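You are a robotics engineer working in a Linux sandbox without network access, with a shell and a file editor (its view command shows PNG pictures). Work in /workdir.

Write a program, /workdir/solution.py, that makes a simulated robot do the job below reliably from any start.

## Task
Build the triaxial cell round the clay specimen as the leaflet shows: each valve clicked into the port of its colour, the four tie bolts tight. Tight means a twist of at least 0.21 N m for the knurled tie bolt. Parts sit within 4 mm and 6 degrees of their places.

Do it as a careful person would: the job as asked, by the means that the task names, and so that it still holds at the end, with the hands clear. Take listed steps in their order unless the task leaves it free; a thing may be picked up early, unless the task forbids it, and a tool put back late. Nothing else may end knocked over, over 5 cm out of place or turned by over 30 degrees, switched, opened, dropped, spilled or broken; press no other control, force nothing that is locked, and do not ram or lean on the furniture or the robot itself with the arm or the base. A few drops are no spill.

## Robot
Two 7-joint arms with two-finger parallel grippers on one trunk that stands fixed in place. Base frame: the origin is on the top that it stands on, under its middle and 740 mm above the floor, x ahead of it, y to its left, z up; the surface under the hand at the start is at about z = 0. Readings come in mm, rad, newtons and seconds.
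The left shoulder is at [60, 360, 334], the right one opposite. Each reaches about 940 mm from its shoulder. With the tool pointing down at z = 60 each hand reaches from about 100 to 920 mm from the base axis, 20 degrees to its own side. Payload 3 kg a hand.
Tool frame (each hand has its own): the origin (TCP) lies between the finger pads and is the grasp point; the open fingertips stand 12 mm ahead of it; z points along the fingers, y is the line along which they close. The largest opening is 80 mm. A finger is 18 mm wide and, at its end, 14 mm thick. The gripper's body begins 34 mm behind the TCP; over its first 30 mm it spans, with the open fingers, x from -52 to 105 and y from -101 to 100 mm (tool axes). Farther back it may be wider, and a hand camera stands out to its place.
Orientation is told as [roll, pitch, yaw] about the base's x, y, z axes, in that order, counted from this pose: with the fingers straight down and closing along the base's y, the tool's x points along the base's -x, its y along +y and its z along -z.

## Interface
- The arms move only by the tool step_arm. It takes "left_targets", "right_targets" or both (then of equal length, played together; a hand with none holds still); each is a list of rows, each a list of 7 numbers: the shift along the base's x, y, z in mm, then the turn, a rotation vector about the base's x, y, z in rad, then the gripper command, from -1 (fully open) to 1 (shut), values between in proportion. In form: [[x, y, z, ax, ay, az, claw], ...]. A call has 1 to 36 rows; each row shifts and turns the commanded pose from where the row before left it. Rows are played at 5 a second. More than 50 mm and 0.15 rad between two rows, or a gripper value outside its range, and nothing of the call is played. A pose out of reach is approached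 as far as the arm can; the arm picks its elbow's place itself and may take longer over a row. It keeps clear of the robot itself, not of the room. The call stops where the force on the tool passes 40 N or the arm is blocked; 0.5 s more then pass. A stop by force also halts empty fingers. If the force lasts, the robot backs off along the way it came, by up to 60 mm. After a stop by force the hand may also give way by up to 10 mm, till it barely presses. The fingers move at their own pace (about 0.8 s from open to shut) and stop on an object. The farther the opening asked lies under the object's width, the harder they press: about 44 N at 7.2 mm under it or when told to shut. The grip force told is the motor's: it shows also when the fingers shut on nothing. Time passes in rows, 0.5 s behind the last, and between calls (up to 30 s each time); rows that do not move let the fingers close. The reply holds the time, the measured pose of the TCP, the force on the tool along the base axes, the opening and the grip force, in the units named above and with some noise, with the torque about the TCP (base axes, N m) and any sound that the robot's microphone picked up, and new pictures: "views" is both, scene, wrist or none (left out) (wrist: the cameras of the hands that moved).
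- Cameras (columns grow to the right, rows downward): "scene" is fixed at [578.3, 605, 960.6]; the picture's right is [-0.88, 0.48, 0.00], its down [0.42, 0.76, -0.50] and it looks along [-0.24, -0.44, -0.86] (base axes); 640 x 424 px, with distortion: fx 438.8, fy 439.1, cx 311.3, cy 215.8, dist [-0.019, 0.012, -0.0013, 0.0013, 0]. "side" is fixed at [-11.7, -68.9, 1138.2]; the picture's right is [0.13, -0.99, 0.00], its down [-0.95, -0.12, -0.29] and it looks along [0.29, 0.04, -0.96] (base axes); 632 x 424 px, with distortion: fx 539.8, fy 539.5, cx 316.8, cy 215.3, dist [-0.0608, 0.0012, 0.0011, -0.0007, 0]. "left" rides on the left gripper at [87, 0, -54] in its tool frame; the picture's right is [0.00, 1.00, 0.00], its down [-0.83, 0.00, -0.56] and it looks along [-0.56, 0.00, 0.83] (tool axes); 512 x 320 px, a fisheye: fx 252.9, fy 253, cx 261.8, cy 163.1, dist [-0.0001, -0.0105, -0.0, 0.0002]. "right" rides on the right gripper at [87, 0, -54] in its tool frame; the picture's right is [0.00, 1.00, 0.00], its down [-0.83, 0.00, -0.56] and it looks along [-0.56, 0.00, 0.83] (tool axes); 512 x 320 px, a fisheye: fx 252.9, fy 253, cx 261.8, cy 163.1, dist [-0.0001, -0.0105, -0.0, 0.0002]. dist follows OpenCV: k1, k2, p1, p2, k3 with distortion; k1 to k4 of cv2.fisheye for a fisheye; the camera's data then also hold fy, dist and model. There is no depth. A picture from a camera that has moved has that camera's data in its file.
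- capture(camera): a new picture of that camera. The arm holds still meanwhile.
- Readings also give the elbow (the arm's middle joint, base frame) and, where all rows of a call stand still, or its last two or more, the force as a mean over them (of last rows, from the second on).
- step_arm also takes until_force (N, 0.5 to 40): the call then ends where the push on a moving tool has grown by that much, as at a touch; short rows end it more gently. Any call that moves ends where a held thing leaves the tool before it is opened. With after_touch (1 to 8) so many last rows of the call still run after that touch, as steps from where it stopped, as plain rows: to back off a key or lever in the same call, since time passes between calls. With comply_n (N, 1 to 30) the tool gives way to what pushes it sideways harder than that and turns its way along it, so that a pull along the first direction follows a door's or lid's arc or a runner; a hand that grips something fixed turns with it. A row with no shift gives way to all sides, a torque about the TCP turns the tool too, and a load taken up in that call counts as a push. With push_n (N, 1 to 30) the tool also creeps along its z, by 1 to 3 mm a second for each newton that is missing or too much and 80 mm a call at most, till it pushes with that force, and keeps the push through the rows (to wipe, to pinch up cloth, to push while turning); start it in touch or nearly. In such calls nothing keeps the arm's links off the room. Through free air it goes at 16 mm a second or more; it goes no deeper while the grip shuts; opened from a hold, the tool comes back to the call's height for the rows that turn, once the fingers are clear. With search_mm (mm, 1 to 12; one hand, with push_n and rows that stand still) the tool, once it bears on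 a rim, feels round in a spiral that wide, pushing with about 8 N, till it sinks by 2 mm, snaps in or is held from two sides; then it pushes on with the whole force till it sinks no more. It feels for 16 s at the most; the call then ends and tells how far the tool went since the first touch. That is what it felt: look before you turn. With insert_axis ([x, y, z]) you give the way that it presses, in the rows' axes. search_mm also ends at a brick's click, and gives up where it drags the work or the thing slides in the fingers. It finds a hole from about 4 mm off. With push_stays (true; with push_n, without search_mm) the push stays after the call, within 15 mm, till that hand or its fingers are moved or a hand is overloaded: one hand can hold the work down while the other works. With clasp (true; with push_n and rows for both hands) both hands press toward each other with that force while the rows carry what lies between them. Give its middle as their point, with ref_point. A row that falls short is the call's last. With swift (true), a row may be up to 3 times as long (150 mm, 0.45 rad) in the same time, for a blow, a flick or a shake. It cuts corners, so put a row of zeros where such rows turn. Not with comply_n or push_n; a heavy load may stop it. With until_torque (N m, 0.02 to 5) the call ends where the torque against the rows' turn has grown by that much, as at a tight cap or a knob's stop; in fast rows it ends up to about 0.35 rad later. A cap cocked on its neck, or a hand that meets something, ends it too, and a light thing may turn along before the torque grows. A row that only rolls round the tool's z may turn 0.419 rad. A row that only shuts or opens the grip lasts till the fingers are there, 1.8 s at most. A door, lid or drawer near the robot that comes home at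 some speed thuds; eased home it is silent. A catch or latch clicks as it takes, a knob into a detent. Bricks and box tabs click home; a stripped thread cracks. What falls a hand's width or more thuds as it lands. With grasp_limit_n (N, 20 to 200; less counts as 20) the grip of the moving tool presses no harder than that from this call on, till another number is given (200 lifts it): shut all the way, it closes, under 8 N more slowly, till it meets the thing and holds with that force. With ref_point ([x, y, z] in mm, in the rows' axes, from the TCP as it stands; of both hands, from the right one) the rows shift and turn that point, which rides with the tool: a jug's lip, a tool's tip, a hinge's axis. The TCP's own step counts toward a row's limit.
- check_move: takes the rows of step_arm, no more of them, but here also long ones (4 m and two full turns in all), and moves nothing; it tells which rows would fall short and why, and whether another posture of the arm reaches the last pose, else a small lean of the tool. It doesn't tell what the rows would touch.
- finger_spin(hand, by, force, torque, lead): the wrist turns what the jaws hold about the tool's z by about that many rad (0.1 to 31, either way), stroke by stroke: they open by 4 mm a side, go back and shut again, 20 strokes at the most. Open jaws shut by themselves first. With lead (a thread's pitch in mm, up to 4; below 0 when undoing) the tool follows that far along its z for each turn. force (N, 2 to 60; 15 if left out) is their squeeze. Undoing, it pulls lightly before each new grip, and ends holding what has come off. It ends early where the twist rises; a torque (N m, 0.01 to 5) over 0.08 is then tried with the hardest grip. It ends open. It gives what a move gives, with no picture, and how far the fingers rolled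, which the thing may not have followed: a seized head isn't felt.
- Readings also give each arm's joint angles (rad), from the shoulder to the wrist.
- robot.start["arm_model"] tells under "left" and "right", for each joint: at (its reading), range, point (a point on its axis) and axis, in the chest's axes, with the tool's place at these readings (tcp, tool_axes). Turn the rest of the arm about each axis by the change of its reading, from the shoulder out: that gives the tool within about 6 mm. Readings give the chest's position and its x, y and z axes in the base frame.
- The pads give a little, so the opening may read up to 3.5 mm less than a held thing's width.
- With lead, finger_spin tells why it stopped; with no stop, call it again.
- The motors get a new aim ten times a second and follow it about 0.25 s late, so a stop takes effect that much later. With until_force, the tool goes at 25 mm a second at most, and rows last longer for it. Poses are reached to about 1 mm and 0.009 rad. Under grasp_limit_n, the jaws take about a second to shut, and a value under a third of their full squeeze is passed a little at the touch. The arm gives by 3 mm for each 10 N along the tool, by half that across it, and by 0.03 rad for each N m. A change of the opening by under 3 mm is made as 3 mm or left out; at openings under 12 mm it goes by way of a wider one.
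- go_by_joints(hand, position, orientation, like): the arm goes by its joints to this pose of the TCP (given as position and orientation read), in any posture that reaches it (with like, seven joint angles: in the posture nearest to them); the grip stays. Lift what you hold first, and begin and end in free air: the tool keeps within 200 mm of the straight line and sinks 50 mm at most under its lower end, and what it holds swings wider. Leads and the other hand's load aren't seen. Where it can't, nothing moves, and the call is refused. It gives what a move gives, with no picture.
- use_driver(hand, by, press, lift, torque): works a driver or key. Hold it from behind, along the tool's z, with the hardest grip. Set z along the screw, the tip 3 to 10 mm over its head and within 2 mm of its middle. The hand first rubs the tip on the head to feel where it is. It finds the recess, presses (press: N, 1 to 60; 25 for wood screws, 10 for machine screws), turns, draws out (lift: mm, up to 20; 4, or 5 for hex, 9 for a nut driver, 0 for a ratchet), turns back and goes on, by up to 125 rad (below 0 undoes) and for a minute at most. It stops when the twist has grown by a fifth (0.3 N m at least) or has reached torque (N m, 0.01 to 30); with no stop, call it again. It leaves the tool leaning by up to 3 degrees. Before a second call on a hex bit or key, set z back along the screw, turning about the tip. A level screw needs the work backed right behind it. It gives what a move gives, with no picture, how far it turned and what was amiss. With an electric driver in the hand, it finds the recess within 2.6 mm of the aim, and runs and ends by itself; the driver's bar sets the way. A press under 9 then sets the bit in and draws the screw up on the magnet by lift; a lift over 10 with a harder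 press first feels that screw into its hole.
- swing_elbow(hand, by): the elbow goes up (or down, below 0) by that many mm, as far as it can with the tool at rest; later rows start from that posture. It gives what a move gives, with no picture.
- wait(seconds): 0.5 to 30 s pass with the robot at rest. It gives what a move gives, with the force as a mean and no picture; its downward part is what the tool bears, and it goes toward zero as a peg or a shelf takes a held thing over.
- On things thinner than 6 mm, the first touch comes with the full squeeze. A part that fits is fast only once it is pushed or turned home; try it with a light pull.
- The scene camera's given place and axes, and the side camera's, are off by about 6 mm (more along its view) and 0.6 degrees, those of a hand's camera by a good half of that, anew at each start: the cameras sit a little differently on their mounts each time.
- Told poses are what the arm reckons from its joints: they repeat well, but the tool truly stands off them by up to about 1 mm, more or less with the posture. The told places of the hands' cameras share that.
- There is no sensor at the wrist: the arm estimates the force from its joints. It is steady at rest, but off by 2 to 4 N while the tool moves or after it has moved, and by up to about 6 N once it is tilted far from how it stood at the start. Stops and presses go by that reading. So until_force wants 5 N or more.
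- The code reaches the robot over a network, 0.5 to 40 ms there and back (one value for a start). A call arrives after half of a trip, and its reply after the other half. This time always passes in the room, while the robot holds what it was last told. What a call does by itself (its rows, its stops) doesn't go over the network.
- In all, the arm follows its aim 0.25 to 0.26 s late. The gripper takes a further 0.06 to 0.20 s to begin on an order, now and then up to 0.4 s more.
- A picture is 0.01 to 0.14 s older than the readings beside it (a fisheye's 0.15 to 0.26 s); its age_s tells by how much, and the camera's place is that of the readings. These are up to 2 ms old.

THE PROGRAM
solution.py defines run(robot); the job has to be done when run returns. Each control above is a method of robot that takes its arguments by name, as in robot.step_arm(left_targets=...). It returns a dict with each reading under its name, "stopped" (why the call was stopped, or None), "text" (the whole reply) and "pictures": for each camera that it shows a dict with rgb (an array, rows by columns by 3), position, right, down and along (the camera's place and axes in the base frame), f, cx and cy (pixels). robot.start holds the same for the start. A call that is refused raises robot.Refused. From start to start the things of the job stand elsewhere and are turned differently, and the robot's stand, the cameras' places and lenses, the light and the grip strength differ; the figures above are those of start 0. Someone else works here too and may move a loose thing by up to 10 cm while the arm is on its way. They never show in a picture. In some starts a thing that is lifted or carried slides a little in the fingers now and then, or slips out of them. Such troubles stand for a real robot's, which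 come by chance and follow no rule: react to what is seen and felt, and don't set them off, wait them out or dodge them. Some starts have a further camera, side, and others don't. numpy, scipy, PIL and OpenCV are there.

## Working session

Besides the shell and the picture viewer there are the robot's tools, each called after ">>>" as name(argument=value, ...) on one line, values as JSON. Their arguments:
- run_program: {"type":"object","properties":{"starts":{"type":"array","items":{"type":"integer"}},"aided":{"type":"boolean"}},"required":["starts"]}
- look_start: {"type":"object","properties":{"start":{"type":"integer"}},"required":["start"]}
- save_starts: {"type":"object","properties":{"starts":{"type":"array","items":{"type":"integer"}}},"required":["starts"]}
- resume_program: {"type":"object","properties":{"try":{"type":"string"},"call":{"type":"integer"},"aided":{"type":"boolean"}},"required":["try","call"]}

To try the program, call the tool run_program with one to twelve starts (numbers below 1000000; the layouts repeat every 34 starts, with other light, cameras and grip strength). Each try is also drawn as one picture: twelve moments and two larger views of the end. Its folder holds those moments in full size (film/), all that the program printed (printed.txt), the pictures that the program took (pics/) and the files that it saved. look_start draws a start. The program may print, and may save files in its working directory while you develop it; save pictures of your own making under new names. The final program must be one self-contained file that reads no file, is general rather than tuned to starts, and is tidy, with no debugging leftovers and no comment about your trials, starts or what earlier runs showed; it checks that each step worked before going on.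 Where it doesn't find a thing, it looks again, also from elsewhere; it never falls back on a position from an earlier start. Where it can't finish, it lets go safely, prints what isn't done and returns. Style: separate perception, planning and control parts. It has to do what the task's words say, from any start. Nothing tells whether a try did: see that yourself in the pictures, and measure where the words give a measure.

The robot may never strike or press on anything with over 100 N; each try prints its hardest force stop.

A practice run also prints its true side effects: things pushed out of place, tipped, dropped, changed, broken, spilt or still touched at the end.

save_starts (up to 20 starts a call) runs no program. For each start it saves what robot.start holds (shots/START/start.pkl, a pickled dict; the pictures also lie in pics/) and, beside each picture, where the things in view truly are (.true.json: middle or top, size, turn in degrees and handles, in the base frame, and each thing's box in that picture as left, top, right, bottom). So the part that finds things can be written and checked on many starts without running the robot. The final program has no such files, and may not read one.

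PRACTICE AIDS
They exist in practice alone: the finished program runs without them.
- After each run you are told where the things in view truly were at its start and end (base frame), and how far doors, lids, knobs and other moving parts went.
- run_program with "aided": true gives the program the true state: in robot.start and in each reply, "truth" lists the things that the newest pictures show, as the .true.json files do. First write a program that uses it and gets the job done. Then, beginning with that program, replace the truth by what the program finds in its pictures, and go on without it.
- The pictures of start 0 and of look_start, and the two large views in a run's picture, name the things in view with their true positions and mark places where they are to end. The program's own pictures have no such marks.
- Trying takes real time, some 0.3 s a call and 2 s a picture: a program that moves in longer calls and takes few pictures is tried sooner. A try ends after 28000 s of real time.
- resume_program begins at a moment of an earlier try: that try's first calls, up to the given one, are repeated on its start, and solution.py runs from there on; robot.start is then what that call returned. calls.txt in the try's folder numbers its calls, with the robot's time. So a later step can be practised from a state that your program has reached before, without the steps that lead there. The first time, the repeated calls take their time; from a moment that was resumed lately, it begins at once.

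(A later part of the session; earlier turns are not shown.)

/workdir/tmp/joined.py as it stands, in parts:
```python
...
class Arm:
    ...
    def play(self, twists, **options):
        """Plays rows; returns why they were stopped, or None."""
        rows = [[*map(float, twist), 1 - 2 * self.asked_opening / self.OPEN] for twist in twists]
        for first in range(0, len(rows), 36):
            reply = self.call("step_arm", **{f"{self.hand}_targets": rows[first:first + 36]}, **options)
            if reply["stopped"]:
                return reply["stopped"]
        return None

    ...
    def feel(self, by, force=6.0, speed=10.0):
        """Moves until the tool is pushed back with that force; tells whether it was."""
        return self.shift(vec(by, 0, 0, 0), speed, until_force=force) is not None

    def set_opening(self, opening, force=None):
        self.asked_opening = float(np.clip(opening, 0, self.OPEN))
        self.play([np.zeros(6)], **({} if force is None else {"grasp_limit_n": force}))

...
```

```bash
cd /workdir && cut -c1-260 runs/022_start28/log.txt | sed -n 3,400p | grep -v "best_for_either" | sed 's/step_arm //; s/until_force/uf/; s/grasp_limit_n/gl/' | head -190
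```

```text
[ 167.7] == fit_valve valve red
[ 214.3]    around valve red #28 q0.84 n142 moved [0.1 1.7 0. ] err [0.  1.4 0.3] tilt 85.0/85
[ 217.3]     {'uf': 9} R p=[150.6, -184.9, 14.7] F=[0.0, -1.3, 0.4] Tz=0.02 w=28.0 g=0.1 
[ 219.6]     {'gl': 200} R p=[150.4, -185.0, 13.6] F=[-0.4, -0.2, 0.6] Tz=0.02 w=14.6 g=38.0 
[ 221.0] == hand_over
[ 222.1]    held valve red #29 q0.86 n49 moved [-0.31  0.23 -0.77 -0.01  3.73  0.02] err [ 0.3  0.8 -0.3] tilt 88.8/85 before err [-0.   1.1  0.5] tilt 85.0/85
[ 230.9]    held valve red #30 q0.94 n49 moved [ 1.16 -0.01 -0.72  0.    0.62 -0.  ] err [ 0.4 -2.  -0.6] tilt 61.3/57 before err [ 0.4 -0.8 -0.5] tilt 60.7/57
[ 237.4]    measure hand_over valve red #31 q0.64 n83 moved [0.7 1.7 1.8] err [0.9 0.3 1.9] tilt 60.9/57
[ 241.4]     {'uf': 9} L p=[330.6, 1.3, 301.0] F=[-4.0, -1.8, -2.1] Tz=0.43 w=32.0 g=0.1 
[ 242.5]     {'gl': 200} L p=[330.4, 1.3, 300.8] F=[-5.3, -1.4, -1.8] Tz=0.43 w=18.4 g=38.0 
[ 255.0]    held valve red #32 q0.94 n70 moved [ 2.42  0.1   0.83 -0.02  3.97  0.  ] err [-0.1  0.1 -0.5] tilt 4.0/4 before err [-0.9  0.2  0.4] tilt 0.0/4
[ 255.0]    around base #32 q0.99 n307 moved [ 0.4 -0.   0. ] err [ 0.6  0.5 -0. ] tilt 0.0/0 yaw 0.2
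[ 257.8]    held valve red #33 q0.96 n68 moved [ 0.52  0.01 -0.52 -0.01 -0.05  0.  ] err [0.9 0.6 0.7] tilt 0.3/0 before err [0.3 0.6 0.2] tilt 0.3/0
[ 257.8]    around base #33 q0.96 n281 moved [ 0.1 -0.1  0. ] err [ 0.7  0.5 -0. ] tilt 0.0/0 yaw 0.2
[ 262.4]     {'uf': 6.0} L p=[202.1, -2.7, 64.6] F=[-2.4, -1.4, -0.3] Tz=-0.02 w=18.4 g=38.1 @ 8 (left hand): touch
[ 262.4]    lower short 2.1
[ 265.9]     {} L p=[202.2, -3.1, 58.1] F=[-2.9, 3.2, 10.8] Tz=0.02 w=18.4 g=37.9 heard: snap
[ 269.4]    around base #34 q0.99 n259 moved [ 0.1 -0.3  0. ] err [ 0.8  0.2 -0. ] tilt 0.0/0 yaw 0.2
[ 269.4]    measure refit valve red #34 q0.91 n100 moved [-0.4  0.5  0. ] err [ 0.4  0.  -0.5] tilt 0.0/0
[ 269.4] == fit_valve valve blue
[ 286.6]    around valve blue #35 q0.66 n89 moved [-2.5  0.3  0. ] err [ 0.7 -0.8  0.3] tilt 85.0/85
[ 290.2]     {'uf': 9} R p=[203.1, -205.5, 15.3] F=[0.8, 0.4, 2.1] Tz=-0.07 w=53.6 g=0.0 
[ 292.2]     {'gl': 30} R p=[202.7, -205.7, 14.1] F=[1.0, -0.4, 0.8] Tz=-0.01 w=37.0 g=28.9 
[ 293.6] == set_aside
[ 300.1]     {'uf': 6.0} R p=[167.5, -169.9, 15.4] F=[0.8, 0.4, 1.3] Tz=0.02 w=37.0 g=29.4 
[ 300.1]    lower short 0.2
[ 303.6]    around valve blue #36 q0.32 n132 moved [-0.3  0.3  0. ] err [-1.1 -2.   0.3] tilt 85.0/84
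[ 303.6]    around valve blue #36 q0.61 n139 moved [0. 1. 0.] err [0.3 0.2 0.3] tilt 85.0/84
[ 303.6]    find valve blue [ 162.44 -140.86    7.21] err [0.3 0.2 0.3] tilt 85.0/84
[ 322.5]    around valve blue #37 q0.68 n126 moved [-0.6  0.5  0. ] err [0.1 0.8 0.3] tilt 85.0/84
[ 325.5]     {'uf': 9} L p=[165.2, -159.0, 13.9] F=[-4.2, -3.2, -2.2] Tz=0.14 w=28.4 g=0.0 
[ 327.3]     {'gl': 200} L p=[166.1, -158.6, 14.2] F=[-1.7, -1.0, -0.7] Tz=0.01 w=14.8 g=38.0 
[ 328.6] == hand_over
[ 329.6]    held valve blue #38 q0.76 n57 moved [-0.58  0.12  0.09 -0.01  0.6   0.02] err [0.6 0.1 0.2] tilt 85.6/85 before err [0.4 0.7 0.5] tilt 85.0/85
[ 333.9]    held valve blue #39 q0.83 n56 moved [-0.87  0.07  1.41 -0.   -2.03  0.01] err [ 0.3 -0.3  0.7] tilt 56.8/59 before err [0.3 0.7 0.9] tilt 58.9/59
[ 340.6]    measure hand_over valve blue #40 q0.81 n96 moved [ 0.  -0.4 -0.5] err [ 0.2 -1.2 -0.1] tilt 57.2/59
[ 346.0]     {'uf': 9} R p=[330.4, -1.7, 301.0] F=[3.0, -0.7, 1.3] Tz=0.15 w=33.0 g=0.1 
[ 347.1]     {'gl': 200} R p=[330.4, -1.7, 300.9] F=[3.2, -0.7, 1.4] Tz=0.15 w=18.4 g=38.0 
[ 359.0]    held valve blue #41 q0.84 n80 moved [-1.56  0.15  0.4   0.   -1.15  0.  ] err [ 1.  -0.5  0.6] tilt 1.2/2 before err [ 2.1 -0.3  1. ] tilt 0.1/2
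[ 359.0]    around base #41 q0.95 n362 moved [-1.   0.4  0. ] err [ 0.1  0.6 -0. ] tilt 0.0/0 yaw 0.7
[ 362.4]    held valve blue #42 q0.90 n79 moved [-0.52 -0.11  0.48  0.04  0.11  0.  ] err [ 1.  -0.   0.7] tilt 0.3/0 before err [ 1.6 -0.1  1.2] tilt 0.2/0
[ 362.4]    around base #42 q0.92 n322 moved [0.2 0.2 0. ] err [ 0.2  0.8 -0. ] tilt 0.0/0 yaw 0.7
[ 366.9]     {'uf': 6.0} R p=[241.4, 0.6, 65.8] F=[0.7, -0.3, 1.1] Tz=-0.04 w=18.4 g=37.5 @ 8 (right hand): touch
[ 366.9]    lower short 2.1
[ 371.9]     {} R p=[241.7, 1.2, 57.7] F=[0.6, -3.0, 16.3] Tz=-0.06 w=18.4 g=37.7 heard: snap
[ 375.4]    around base #43 q0.95 n326 moved [ 0.1 -0.   0. ] err [ 0.3  0.7 -0. ] tilt 0.0/0 yaw 0.7
[ 375.4]    measure refit valve blue #43 q0.76 n110 moved [ 0.8 -0.3  0. ] err [1.6 1.1 0.5] tilt 0.0/2
[ 375.4] == fit_valve valve green
[ 381.1]    around valve green #44 q0.78 n142 moved [-0.1  0.2  0. ] err [1.2 0.1 0.3] tilt 85.0/85
[ 386.9]     {'uf': 9} R p=[494.7, -164.5, 13.4] F=[0.4, -0.2, 1.5] Tz=0.11 w=28.4 g=0.1 
[ 387.8]     {'gl': 200} R p=[494.7, -164.5, 13.5] F=[0.6, -0.2, 1.7] Tz=0.11 w=14.4 g=38.5 
[ 389.1] == hand_over
[ 390.1]    held valve green #45 q0.88 n47 moved [-0.18  0.23 -0.52 -0.01  0.49  0.01] err [1.5 0.5 0.1] tilt 85.5/85 before err [ 1.5  0.8 -0.2] tilt 85.0/85
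[ 395.6]    held valve green #46 q0.80 n47 moved [ 0.33  0.01 -0.02  0.   -0.27 -0.  ] err [ 0.2 -1.3 -0.3] tilt 41.8/42 before err [ 0.2 -0.9 -0.2] tilt 42.1/42
[ 401.3]    measure hand_over valve green #47 q0.86 n79 moved [0.6 0.2 0.1] err [ 0.5 -0.3 -0. ] tilt 41.8/42
[ 404.6]     {'uf': 9} L p=[329.7, -0.3, 299.4] F=[-3.3, -0.9, -0.6] Tz=0.35 w=31.6 g=0.2 
[ 406.4]     {'gl': 200} L p=[330.3, -0.2, 300.3] F=[-5.9, -1.4, -1.5] Tz=0.22 w=18.6 g=37.8 
[ 417.8]    held valve green #48 q0.96 n65 moved [-0.2   0.02 -0.17  0.01  0.24  0.  ] err [-0.4  0.3  0. ] tilt 0.1/0 before err [-0.2  0.5 -0.1] tilt 0.1/0
[ 417.8]    around base #48 q0.93 n342 moved [ 0.1 -0.2  0. ] err [ 0.3  0.6 -0. ] tilt 0.0/0 yaw 0.3
[ 419.8]    held valve green #49 q0.91 n66 moved [ 0.6   0.15 -0.28 -0.03  0.25  0.  ] err [ 0.4 -0.2 -0.2] tilt 0.4/0 before err [-0.1 -0.3 -0.5] tilt 0.2/0
[ 419.8]    around base #49 q0.91 n324 moved [0.1 0.1 0. ] err [ 0.4  0.7 -0. ] tilt 0.0/0 yaw 0.3
[ 424.5]     {'uf': 6.0} L p=[277.1, 2.8, 64.2] F=[-0.5, 0.1, -1.9] Tz=0.05 w=18.6 g=38.2 @ 8 (left hand): touch
[ 424.5]    lower short 2.3
[ 428.8]     {} L p=[277.3, 2.4, 56.5] F=[-2.5, 4.4, 10.4] Tz=0.15 w=18.6 g=38.2 heard: snap
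[ 432.3]    around base #50 q0.95 n310 moved [-0.3  0.   0. ] err [ 0.1  0.7 -0. ] tilt 0.0/0 yaw 0.3
[ 432.3]    measure refit valve green #50 q0.86 n100 moved [-0.2  0.3 -0. ] err [-0.2  0.3  0.5] tilt 0.0/1
[ 432.3] == fit_valve valve yellow
[ 446.3]    around valve yellow #51 q0.64 n137 moved [-0.4 -0.   0. ] err [ 0.7 -0.1  0.3] tilt 85.0/85
[ 450.1]     {'uf': 9} R p=[473.0, -241.7, 14.1] F=[0.5, -1.8, 2.5] Tz=0.04 w=27.6 g=0.3 
[ 451.2]     {'gl': 200} R p=[473.3, -241.2, 14.2] F=[0.2, -0.6, 3.1] Tz=0.04 w=14.6 g=38.2 
[ 452.6] == hand_over
[ 453.6]    held valve yellow #52 q0.91 n57 moved [ 0.52  0.07 -0.03  0.   -0.23 -0.01] err [1.1 0.3 0.7] tilt 84.6/85 before err [1.1 0.9 0.5] tilt 84.9/85
[ 453.6] == set_aside
[ 459.6]     {'uf': 6.0} R p=[454.5, -195.5, 14.4] F=[0.0, 0.2, -0.1] Tz=-0.06 w=14.6 g=38.2 
[ 459.6]    lower short 0.1
[ 462.9]    around valve yellow #53 q0.64 n134 moved [-1.8 -0.4  0. ] err [ 0.8 -0.1  0.3] tilt 85.0/84
[ 462.9] >> trouble: the hands have no room to pass the valve yellow
[ 462.9] == recover
[ 465.1] == fit_valve valve yellow
[ 469.4]    around valve yellow #54 q0.63 n143 moved [-0.1 -0.4  0. ] err [ 0.9 -0.4  0.3] tilt 85.0/84
[ 472.5]     {'uf': 9} R p=[451.6, -197.3, 14.9] F=[1.0, 0.2, 1.9] Tz=-0.01 w=27.6 g=0.1 
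[ 474.3]     {'gl': 200} R p=[452.1, -196.8, 13.4] F=[1.0, -0.4, 0.8] Tz=-0.08 w=14.4 g=37.9 
[ 475.7] == hand_over
[ 476.7]    held valve yellow #55 q0.82 n44 moved [-0.12  0.1  -0.37 -0.   -0.47 -0.01] err [ 0.8 -0.3  0.1] tilt 84.6/84 before err [ 0.9 -0.3 -0.5] tilt 85.1/84
[ 479.9]    held valve yellow #56 q0.89 n45 moved [ 0.83 -0.03 -0.55  0.    0.54 -0.01] err [-0.  -1.4  0.5] tilt 59.3/59 before err [-0.1 -0.6  0.5] tilt 58.8/59
[ 486.7]    measure hand_over valve yellow #57 q0.76 n77 moved [0.3 0.9 0.1] err [ 0.3 -0.4  0.2] tilt 59.0/59
[ 491.6]     {'uf': 9} L p=[330.5, 0.7, 300.3] F=[-3.8, -2.2, -0.2] Tz=0.47 w=31.6 g=0.1 
[ 493.4]     {'gl': 200} L p=[329.7, -0.5, 300.0] F=[-4.4, -2.6, -1.3] Tz=0.42 w=18.8 g=38.1 
[ 506.2]    held valve yellow #58 q0.93 n68 moved [ 1.23 -0.08 -0.    0.02  0.68 -0.  ] err [0.5 0.1 0.3] tilt 0.8/0 before err [-0.4 -0.2  0.3] tilt 0.1/0
[ 506.2]    around base #58 q0.99 n285 moved [ 0.2 -0.   0. ] err [ 0.4  0.7 -0. ] tilt 0.0/0 yaw 0.3
[ 508.2]    held valve yellow #59 q0.82 n68 moved [ 0.05  0.16 -0.18 -0.02 -0.14  0.  ] err [0.4 0.9 0.4] tilt 0.2/1 before err [0.2 1.  0.2] tilt 0.2/1
[ 508.2]    around base #59 q0.98 n246 moved [-0.  0.  0.] err [ 0.3  0.7 -0. ] tilt 0.0/0 yaw 0.3
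[ 512.9]     {'uf': 6.0} L p=[314.8, 6.1, 63.5] F=[-2.0, -0.5, 0.0] Tz=0.15 w=18.8 g=38.0 @ 8 (left hand): touch
[ 512.9]    lower short 2.1
[ 517.9]     {} L p=[315.8, 5.8, 55.5] F=[-5.3, 2.8, 13.5] Tz=0.15 w=18.8 g=38.5 heard: snap
[ 521.4]    around base #60 q0.98 n252 moved [-0.1 -0.1  0. ] err [ 0.2  0.6 -0. ] tilt 0.0/0 yaw 0.3
[ 521.4]    measure refit valve yellow #60 q0.73 n100 moved [0.3 0.6 0.1] err [1.  0.4 0.6] tilt 0.0/3
[ 521.4] == stack ring
[ 536.9]    around ring #61 q0.79 n360 moved [0.5 0.5 0. ] err [ 1.1  0.5 -0.5] tilt 0.0/0
[ 540.2]     {'uf': 9} R p=[354.5, 362.7, 30.0] F=[0.7, -1.3, 1.6] Tz=0.11 w=22.4 g=0.1 
[ 541.5]     {'gl': 30} R p=[354.6, 362.7, 30.0] F=[1.5, -1.4, 0.6] Tz=0.1 w=6.2 g=35.3 
[ 549.8]    held ring #62 q0.57 n229 moved [ 0.37 -0.04 -0.81  0.02 -0.26 -0.  ] err [0.4 1.  0.3] tilt 0.2/0 before err [ 0.8  1.  -0.6] tilt 0.1/0
[ 549.8]    around base #62 q0.93 n242 moved [0.3 0.3 0. ] err [ 0.6  0.9 -0. ] tilt 0.0/0 yaw 0.6
[ 552.7]    held ring #63 q0.61 n229 moved [ 0.    0.09  0.19 -0.01 -0.13 -0.  ] err [0.9 1.1 0.4] tilt 0.3/0 before err [0.8 1.  0.6] tilt 0.2/0
[ 552.7]    around base #63 q0.90 n249 moved [-0.   0.2  0. ] err [ 0.6  1.1 -0. ] tilt 0.0/0 yaw 0.6
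[ 555.5]     {'uf': 6.0} R p=[240.7, 52.9, 46.3] F=[1.0, -0.1, 1.2] Tz=0.05 w=6.2 g=35.1 
[ 555.5]    lower short 0.3
[ 558.6]    around base #64 q0.94 n308 moved [0.1 0.  0. ] err [ 0.6  1.1 -0. ] tilt 0.0/0 yaw 0.6
[ 558.6]    measure refit ring #64 q0.69 n157 moved [-0.4 -0.3  0.1] err [ 0.5  1.2 -0.4] tilt 0.0/0
[ 558.6] == stack stone 1
[ 566.5]    around stone 1 #65 q0.92 n98 moved [0.6 0.  0. ] err [0.7 0.  0.2] tilt 0.0/0
[ 570.4]     {'uf': 9} R p=[336.0, 312.8, 29.9] F=[1.5, -1.1, 0.4] Tz=0.02 w=52.2 g=0.0 
[ 572.4]     {'gl': 30} R p=[336.9, 311.9, 30.2] F=[1.1, 0.1, 0.1] Tz=0.06 w=36.6 g=30.0 
[ 578.5]    held stone 1 #66 q0.87 n91 moved [-0.34  0.2  -0.27 -0.05 -0.08  0.  ] err [ 1.7  0.1 -0.2] tilt 0.1/0 before err [ 1.4 -0.  -0.5] tilt 0.1/0
[ 578.5]    around base #66 q0.93 n288 moved [-0.3 -0.2  0. ] err [ 0.4  0.9 -0. ] tilt 0.0/0 yaw 0.7
[ 582.9]    held stone 1 #67 q0.96 n91 moved [-0.36 -0.05  0.39 -0.06 -0.69 -0.  ] err [ 1.4  0.  -0.8] tilt 0.3/0 before err [ 1.1  0.2 -0.4] tilt 0.4/0
[ 582.9]    around base #67 q0.92 n309 moved [-0.1  0.2  0. ] err [ 0.4  1.1 -0. ] tilt 0.0/0 yaw 0.8
[ 585.7]     {'uf': 6.0} R p=[250.5, 94.5, 56.9] F=[0.1, 0.1, 1.1] Tz=0.09 w=36.6 g=30.5 @ 6 (right hand): touch
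[ 585.7]    lower short -0.2
[ 588.7]    around base #68 q0.91 n320 moved [ 0.2 -0.2  0. ] err [ 0.6  0.9 -0. ] tilt 0.0/0 yaw 0.8
[ 588.7]    measure refit stone 1 #68 q0.85 n124 moved [-1.6 -1.2 -0.2] err [ 1.4  0.1 -0. ] tilt 0.0/0
[ 588.7] == stack specimen
[ 592.5]    around specimen #69 q0.99 n139 moved [1.1 0.2 0. ] err [ 1.   0.5 -0. ] tilt 0.0/0
[ 595.6]     {'uf': 9} R p=[411.8, 130.1, 62.1] F=[0.7, -0.9, 0.4] Tz=-0.01 w=51.6 g=0.1 
[ 599.2]     {'gl': 20} R p=[411.4, 130.7, 62.1] F=[0.6, 0.4, 1.0] Tz=-0.03 w=37.6 g=19.6 
[ 604.1]    held specimen #70 q0.98 n107 moved [-0.21  0.03 -0.76  0.04  0.09 -0.  ] err [0.8 0.2 0.5] tilt 0.3/0 before err [ 0.5  0.2 -0.3] tilt 0.2/0
[ 604.1]    around base #70 q0.92 n295 moved [0.  0.1 0. ] err [ 0.5  1.  -0. ] tilt 0.0/0 yaw 0.7
[ 606.3]    held specimen #71 q0.95 n107 moved [ 0.1  -0.04  0.29  0.07  0.39 -0.  ] err [1.1 0.5 0.4] tilt 0.4/0 before err [0.9 0.5 0.7] tilt 0.4/0
[ 606.3]    around base #71 q0.93 n302 moved [-0.2 -0.1  0. ] err [ 0.4  0.9 -0. ] tilt 0.0/0 yaw 0.7
[ 608.5]     {'uf': 6.0} R p=[251.8, 93.8, 112.5] F=[1.3, 0.2, 0.0] Tz=0.13 w=37.6 g=19.2 @ 6 (right hand): touch
[ 608.5]    lower short 0.5
[ 611.6]    around base #72 q0.93 n296 moved [0.  0.1 0. ] err [ 0.4  1.  -0. ] tilt 0.0/0 yaw 0.7
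[ 611.6]    measure refit specimen #72 q0.96 n171 moved [ 0.1 -0.4 -0. ] err [1.2 0.9 0.4] tilt 0.0/0
[ 611.6] == stack stone 2
[ 617.0]    around stone 2 #73 q0.94 n97 moved [0.9 0.7 0. ] err [1.1 0.8 0.2] tilt 0.0/0
[ 621.8]     {'uf': 9} R p=[322.6, 243.4, 29.7] F=[0.1, 0.2, 0.7] Tz=-0.02 w=51.6 g=0.0 
[ 624.5]     {'gl': 30} R p=[322.8, 244.6, 30.6] F=[1.2, -0.7, 0.4] Tz=-0.07 w=36.2 g=29.9 
[ 629.7]    held stone 2 #74 q0.90 n90 moved [-0.25  0.26  0.34 -0.03  0.22 -0.  ] err [ 0.8 -0.1  0.2] tilt 0.1/0 before err [ 0.5 -0.2  0.6] tilt 0.2/0
[ 629.7]    around base #74 q0.94 n285 moved [ 0.1 -0.3  0. ] err [ 0.5  0.7 -0. ] tilt 0.0/0 yaw 0.7
[ 631.7]    held stone 2 #75 q0.94 n90 moved [ 0.61  0.03 -0.36 -0.01  0.19 -0.  ] err [0.5 0.8 0.8] tilt 0.5/0 before err [1.1 0.7 0.4] tilt 0.3/0
[ 631.7]    around base #75 q0.93 n301 moved [0.1 0.2 0. ] err [ 0.6  0.9 -0. ] tilt 0.0/0 yaw 0.7
[ 636.0]     {'uf': 6.0} R p=[251.6, 93.5, 139.9] F=[-0.1, -0.2, 1.7] Tz=-0.05 w=36.2 g=29.8 @ 6 (right hand): touch
[ 636.0]    lower short 0.7
[ 639.0]    around base #76 q0.94 n282 moved [-0. -0.  0.] err [ 0.5  0.9 -0. ] tilt 0.0/0 yaw 0.7
[ 639.0]    measure refit stone 2 #76 q0.95 n123 moved [ 0.6 -0.3 -0.1] err [ 1.2  0.4 -0.5] tilt 0.0/0
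[ 639.0] == stack cap
[ 643.7]    around cap #77 q0.75 n144 moved [0.9 0.5 0. ] err [ 0.4  0.1 -0.5] tilt 0.0/0
[ 646.8]     {'uf': 9} R p=[446.5, 53.3, 15.9] F=[-0.4, 0.3, 1.4] Tz=-0.09 w=52.2 g=0.0 
[ 648.3]     {'gl': 30} R p=[446.4, 53.0, 16.4] F=[0.9, -0.1, 0.6] Tz=-0.11 w=36.8 g=30.0 
[ 653.4]    held cap #78 q0.74 n130 moved [-0.93  0.07  0.34 -0.04 -1.35 -0.  ] err [1.3 0.1 0.1] tilt 1.3/1 before err [0.6 0.2 0.5] tilt 0.1/1
[ 653.4]    around base #78 q0.95 n285 moved [-0.   0.1  0. ] err [ 0.5  1.  -0. ] tilt 0.0/0 yaw 0.7
[ 656.1]    held cap #79 q0.72 n131 moved [-0.03  0.08  0.04 -0.02 -0.21 -0.  ] err [ 1.4  0.1 -0.5] tilt 0.2/1 before err [ 1.4 -0.  -0.4] tilt 0.2/1
[ 656.1]    around base #79 q0.94 n303 moved [-0.1 -0.3  0. ] err [ 0.4  0.8 -0. ] tilt 0.0/0 yaw 0.7
[ 657.9]     {'uf': 6.0} R p=[251.0, 93.7, 149.3] F=[1.4, -1.0, 3.3] Tz=0.07 w=36.8 g=29.8 
[ 657.9]    lower short 0.2
[ 661.0]    around base #80 q0.95 n285 moved [-0.   0.1  0. ] err [ 0.4  0.9 -0. ] tilt 0.0/0 yaw 0.7
[ 661.0]    measure refit cap #80 q0.84 n182 moved [-1.1  0.1 -0. ] err [ 0.6 -0.1  0.3] tilt 0.0/0
[ 661.0] == stack chamber
[ 671.7]    around chamber #81 q0.44 n592 moved [-0.2  0.7  0. ] err [0.5 1.1 0. ] tilt 0.0/0
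[ 671.7]    around chamber #81 q0.47 n590 moved [0.  0.1 0. ] err [ 0.4 -0.5 -0. ] tilt 0.0/0
[ 671.7]    find chamber [519.36 382.5    0.  ] err [ 0.4 -0.5 -0. ] tilt 0.0/0
[ 675.6]     {'uf': 9} L p=[560.7, 370.8, 134.5] F=[-1.2, -1.7, -1.4] Tz=0.07 w=21.8 g=0.1 
[ 678.8]     {'gl': 200} L p=[560.7, 371.7, 134.3] F=[-1.3, -0.7, -0.3] Tz=-0.07 w=7.2 g=37.9 
[ 684.1]    held chamber #82 q0.51 n653 moved [-1.15  1.18  0.96 -0.13 -0.44  0.  ] err [ 0.   0.7 -0.4] tilt 0.4/1 before err [-0.3  1.8  0.5] tilt 0.2/1
[ 684.1]    around base #82 q0.98 n152 moved [ 0.1 -0.4  0. ] err [ 0.3  0.4 -0. ] tilt 0.0/0 yaw 0.2
[ 688.6]    held chamber #83 q0.50 n651 moved [ 0.13  0.46 -0.31 -0.1  -0.01 -0.  ] err [0.1 0.9 1. ] tilt 0.2/1 before err [-0.2  1.   0.7] tilt 0.1/1
[ 688.6]    around base #83 q1.00 n158 moved [-0.1  0.1  0. ] err [ 0.2  0.5 -0. ] tilt 0.0/0 yaw 0.2
[ 696.0]     {'uf': 8} L p=[280.6, 63.9, 171.9] F=[-3.1, 0.8, -4.8] Tz=0.08 w=7.2 g=37.6 
[ 696.0]    lower short -1.0
[ 700.0]     {'uf': 6.0} L p=[281.3, 63.0, 161.4] F=[-0.9, 0.6, -3.2] Tz=0.01 w=7.2 g=38.2 @ 9 (left hand): touch
[ 700.0]    lower short 0.5
[ 704.6]    around base #84 q0.97 n155 moved [-0.3 -0.1  0. ] err [-0.1  0.5 -0. ] tilt 0.0/0 yaw 0.3
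[ 704.6]    measure refit chamber #84 q0.50 n410 moved [ 0.4  0.  -0.1] err [-0.2  0.2 -0.1] tilt 0.0/0
[ 704.6] == stack plate
[ 716.2]    around plate #85 q0.74 n429 moved [0.6 0.4 0. ] err [ 1.2  0.7 -0. ] tilt 0.0/0 yaw -0.0
[ 721.5]     {'uf': 9} R p=[449.5, -66.4, 35.0] F=[0.8, 0.1, 1.0] Tz=0.08 w=47.8 g=0.2 
[ 722.6]     {'gl': 200} R p=[449.4, -66.5, 35.1] F=[0.0, -2.1, 2.9] Tz=0.09 w=31.2 g=38.4 
[ 728.4]    held plate #86 q0.64 n289 moved [ 0.54  0.05 -0.44 -0.19 -0.18 -0.52] err [0.2 0.3 0.4] tilt 0.5/0 yaw -0.2 before err [ 0.8  0.2 -0. ] tilt 0.2/0 yaw -0.8
[ 728.4]    around base #86 q0.94 n166 moved [0.6 0.2 0. ] err [ 0.7  0.7 -0. ] tilt 0.0/0 yaw 0.6
[ 728.4]    measure refit chamber #86 q0.85 n102 moved [ 1.4 -0.4 -0. ] err [ 1.8  0.1 -0.1] tilt 0.0/0
[ 732.1]    held plate #87 q0.64 n290 moved [-0.01 -0.06 -0.01 -0.12  0.06 -0.05] err [0.8 0.5 0.5] tilt 0.1/0 yaw 0.5 before err [0.7 0.6 0.5] tilt 0.2/0 yaw 0.4
[ 732.1]    around base #87 q0.95 n169 moved [-0.  -0.2  0. ] err [ 0.6  0.5 -0. ] tilt 0.0/0 yaw 0.6
[ 732.1]    measure refit chamber #87 q0.75 n92 moved [ 0.6 -0.6  0. ] err [ 2.4 -0.7 -0.1] tilt 0.0/0
[ 736.3]     {'uf': 6.0} R p=[254.7, 93.1, 196.3] F=[0.0, 0.3, -5.7] Tz=-0.05 w=30.8 g=38.0 @ 10 (right hand): touch
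[ 736.3]    lower short 0.8
[ 739.8]    around base #88 q0.93 n148 moved [-0.1  0.3  0. ] err [ 0.5  0.8 -0. ] tilt 0.0/0 yaw 0.6
[ 739.8]    measure refit plate #88 q0.83 n434 moved [-0.4  0.1 -0.1] err [ 1.2  0.3 -0.1] tilt 0.0/0 yaw 0.5
[ 739.8] == insert_bolt bolt 1
[ 744.3]    around bolt 1 #89 q0.83 n97 moved [ 0.9 -1.5  0. ] err [ 2.  -1.3 -0.5] tilt 0.0/0
[ 749.7]     {'uf': 9} R p=[412.5, -339.0, 189.1] F=[0.2, 1.3, 0.2] Tz=0.01 w=40.8 g=0.1 
```

```bash
cd /workdir && cut -c1-260 runs/022_start46/log.txt | sed 's/step_arm //; s/until_force/uf/; s/grasp_limit_n/gl/' | sed -n 3,100p
```

```text
[ 166.5] == fit_valve valve red
[ 166.5]    best_for_either None
[ 166.5]    best_for_either left cost 2.3 own 1.8
[ 201.2]    around valve red #28 q0.76 n117 moved [0.2 0.3 0. ] err [0.5 0.6 0.3] tilt 85.0/85
[ 204.8]     {'uf': 9} L p=[245.5, 18.0, 14.3] F=[-0.3, 0.1, -0.1] Tz=0.26 w=29.7 g=0.0 
[ 205.9]     {'gl': 30} L p=[245.4, 17.8, 14.3] F=[0.0, 0.0, 0.0] Tz=0.21 w=18.7 g=29.8 
[ 207.2] == set_aside
[ 213.5]     {'uf': 6.0} L p=[210.3, 53.7, 14.4] F=[0.2, -0.1, -0.1] Tz=0.33 w=18.5 g=29.4 
[ 213.5]    lower short -0.4
[ 216.9]    around valve red #29 q0.72 n144 moved [0.2 0.2 0. ] err [0.4 0.4 0.3] tilt 85.0/85
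[ 216.9]    best_for_either left cost 0.4 own 0.0
[ 216.9]    best_for_either left cost 0.4 own 0.0
[ 220.5]    around valve red #30 q0.78 n134 moved [0.1 0.3 0. ] err [0.4 0.6 0.3] tilt 85.0/85
[ 223.4]     {'uf': 9} L p=[228.0, 42.9, 13.1] F=[1.3, -1.1, -0.5] Tz=0.2 w=27.5 g=0.0 
[ 225.2]     {'gl': 200} L p=[228.3, 43.4, 14.4] F=[0.2, -1.0, 0.3] Tz=0.14 w=14.7 g=37.4 
[ 226.6] == hand_over
[ 227.6]    held valve red #31 q0.88 n62 moved [ 0.67 -0.16 -0.69  0.01  0.66 -0.04] err [0.7 0.5 0.4] tilt 85.6/85 before err [ 0.   0.7 -0.1] tilt 85.0/85
[ 232.1]    held valve red #32 q0.92 n66 moved [-0.58 -0.    0.63  0.   -1.   -0.01] err [-0.9  0.2  0.6] tilt 58.2/59 before err [-0.9  0.7  0.5] tilt 59.2/59
[ 239.3]    measure hand_over valve red #33 q0.81 n90 moved [ 0.2 -0.8 -0.3] err [-0.5 -0.8  0.1] tilt 58.2/59
[ 242.4]     {'uf': 9} R p=[330.9, -1.1, 301.2] F=[-0.7, 1.3, -0.9] Tz=-0.3 w=31.9 g=0.2 
[ 244.1]     {'gl': 200} R p=[330.5, -1.3, 300.0] F=[-1.7, 0.8, -1.0] Tz=-0.32 w=18.7 g=37.5 
[ 255.0]    held valve red #34 q0.97 n73 moved [-0.75  0.04 -0.04 -0.03 -0.25 -0.  ] err [-0.3  0.5 -0.1] tilt 0.1/1 before err [ 0.4  0.6 -0.1] tilt 0.2/1
[ 255.0]    around base #34 q0.98 n373 moved [-0.  -0.6  0. ] err [-0.6 -0.6  0. ] tilt 0.0/0 yaw -0.4
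[ 257.2]    held valve red #35 q0.93 n75 moved [ 0.21 -0.02 -0.06 -0.02  0.14  0.  ] err [-0.7  0.4  0.3] tilt 0.1/1 before err [-0.9  0.3  0.2] tilt 0.1/1
[ 257.2]    around base #35 q0.96 n386 moved [-0.4  0.   0. ] err [-1.  -0.6  0. ] tilt 0.0/0 yaw -0.4
[ 263.0]     {'uf': 6.0} R p=[302.4, 85.0, 64.1] F=[-1.5, 0.0, 4.1] Tz=-0.04 w=18.7 g=38.1 
[ 263.0]    lower short 2.1
[ 266.5]     {} R p=[302.6, 85.2, 57.8] F=[-2.4, -3.8, 12.8] Tz=0.03 w=18.7 g=38.4 heard: snap
[ 269.9]    around base #36 q0.98 n346 moved [ 0.  -0.1  0. ] err [-1.  -0.6  0. ] tilt 0.0/0 yaw -0.4
[ 269.9]    measure refit valve red #36 q0.93 n101 moved [-0.2  0.3  0. ] err [-0.5  0.4 -0.5] tilt 0.0/1
[ 269.9] == fit_valve valve blue
[ 269.9]    best_for_either None
[ 269.9]    best_for_either right cost 5.5 own 2.1
[ 272.6] >> trouble: no way for the right arm
[ 272.6] == recover
[ 278.6] == fit_valve valve blue
[ 278.6]    best_for_either None
[ 278.6]    best_for_either right cost 6.3 own 3.0
[ 280.9] >> trouble: no way for the right arm
[ 280.9] == recover
[ 287.0] == fit_valve valve blue
[ 287.0]    best_for_either None
[ 287.0]    best_for_either right cost 6.5 own 4.1
[ 289.8] >> trouble: no way for the right arm
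[ 289.8] == recover
[ 295.2] == fit_valve valve blue
[ 295.2]    best_for_either None
[ 295.2]    best_for_either right cost 7.5 own 2.1
[ 297.8] >> trouble: no way for the right arm
[ 297.8] == recover
[ 306.0] == fit_valve valve blue
[ 306.0]    best_for_either None
[ 306.0]    best_for_either right cost 7.7 own 4.4
[ 308.3] >> trouble: no way for the right arm
[ 308.3] Traceback (most recent call last):
  File "solution.py", line 2111, in run
    try: _run(robot)
         ~~~~^^^^^^^
  File "solution.py", line 2071, in run
    job.persist(job.fit_valve, name)
    ~~~~~~~~~~~^^^^^^^^^^^^^^^^^^^^^
  File "solution.py", line 2064, in persist
    raise Trouble("too many troubles")
<run_path>.Trouble: too many troubles

[ 308.3] real 296 cpu 123
```

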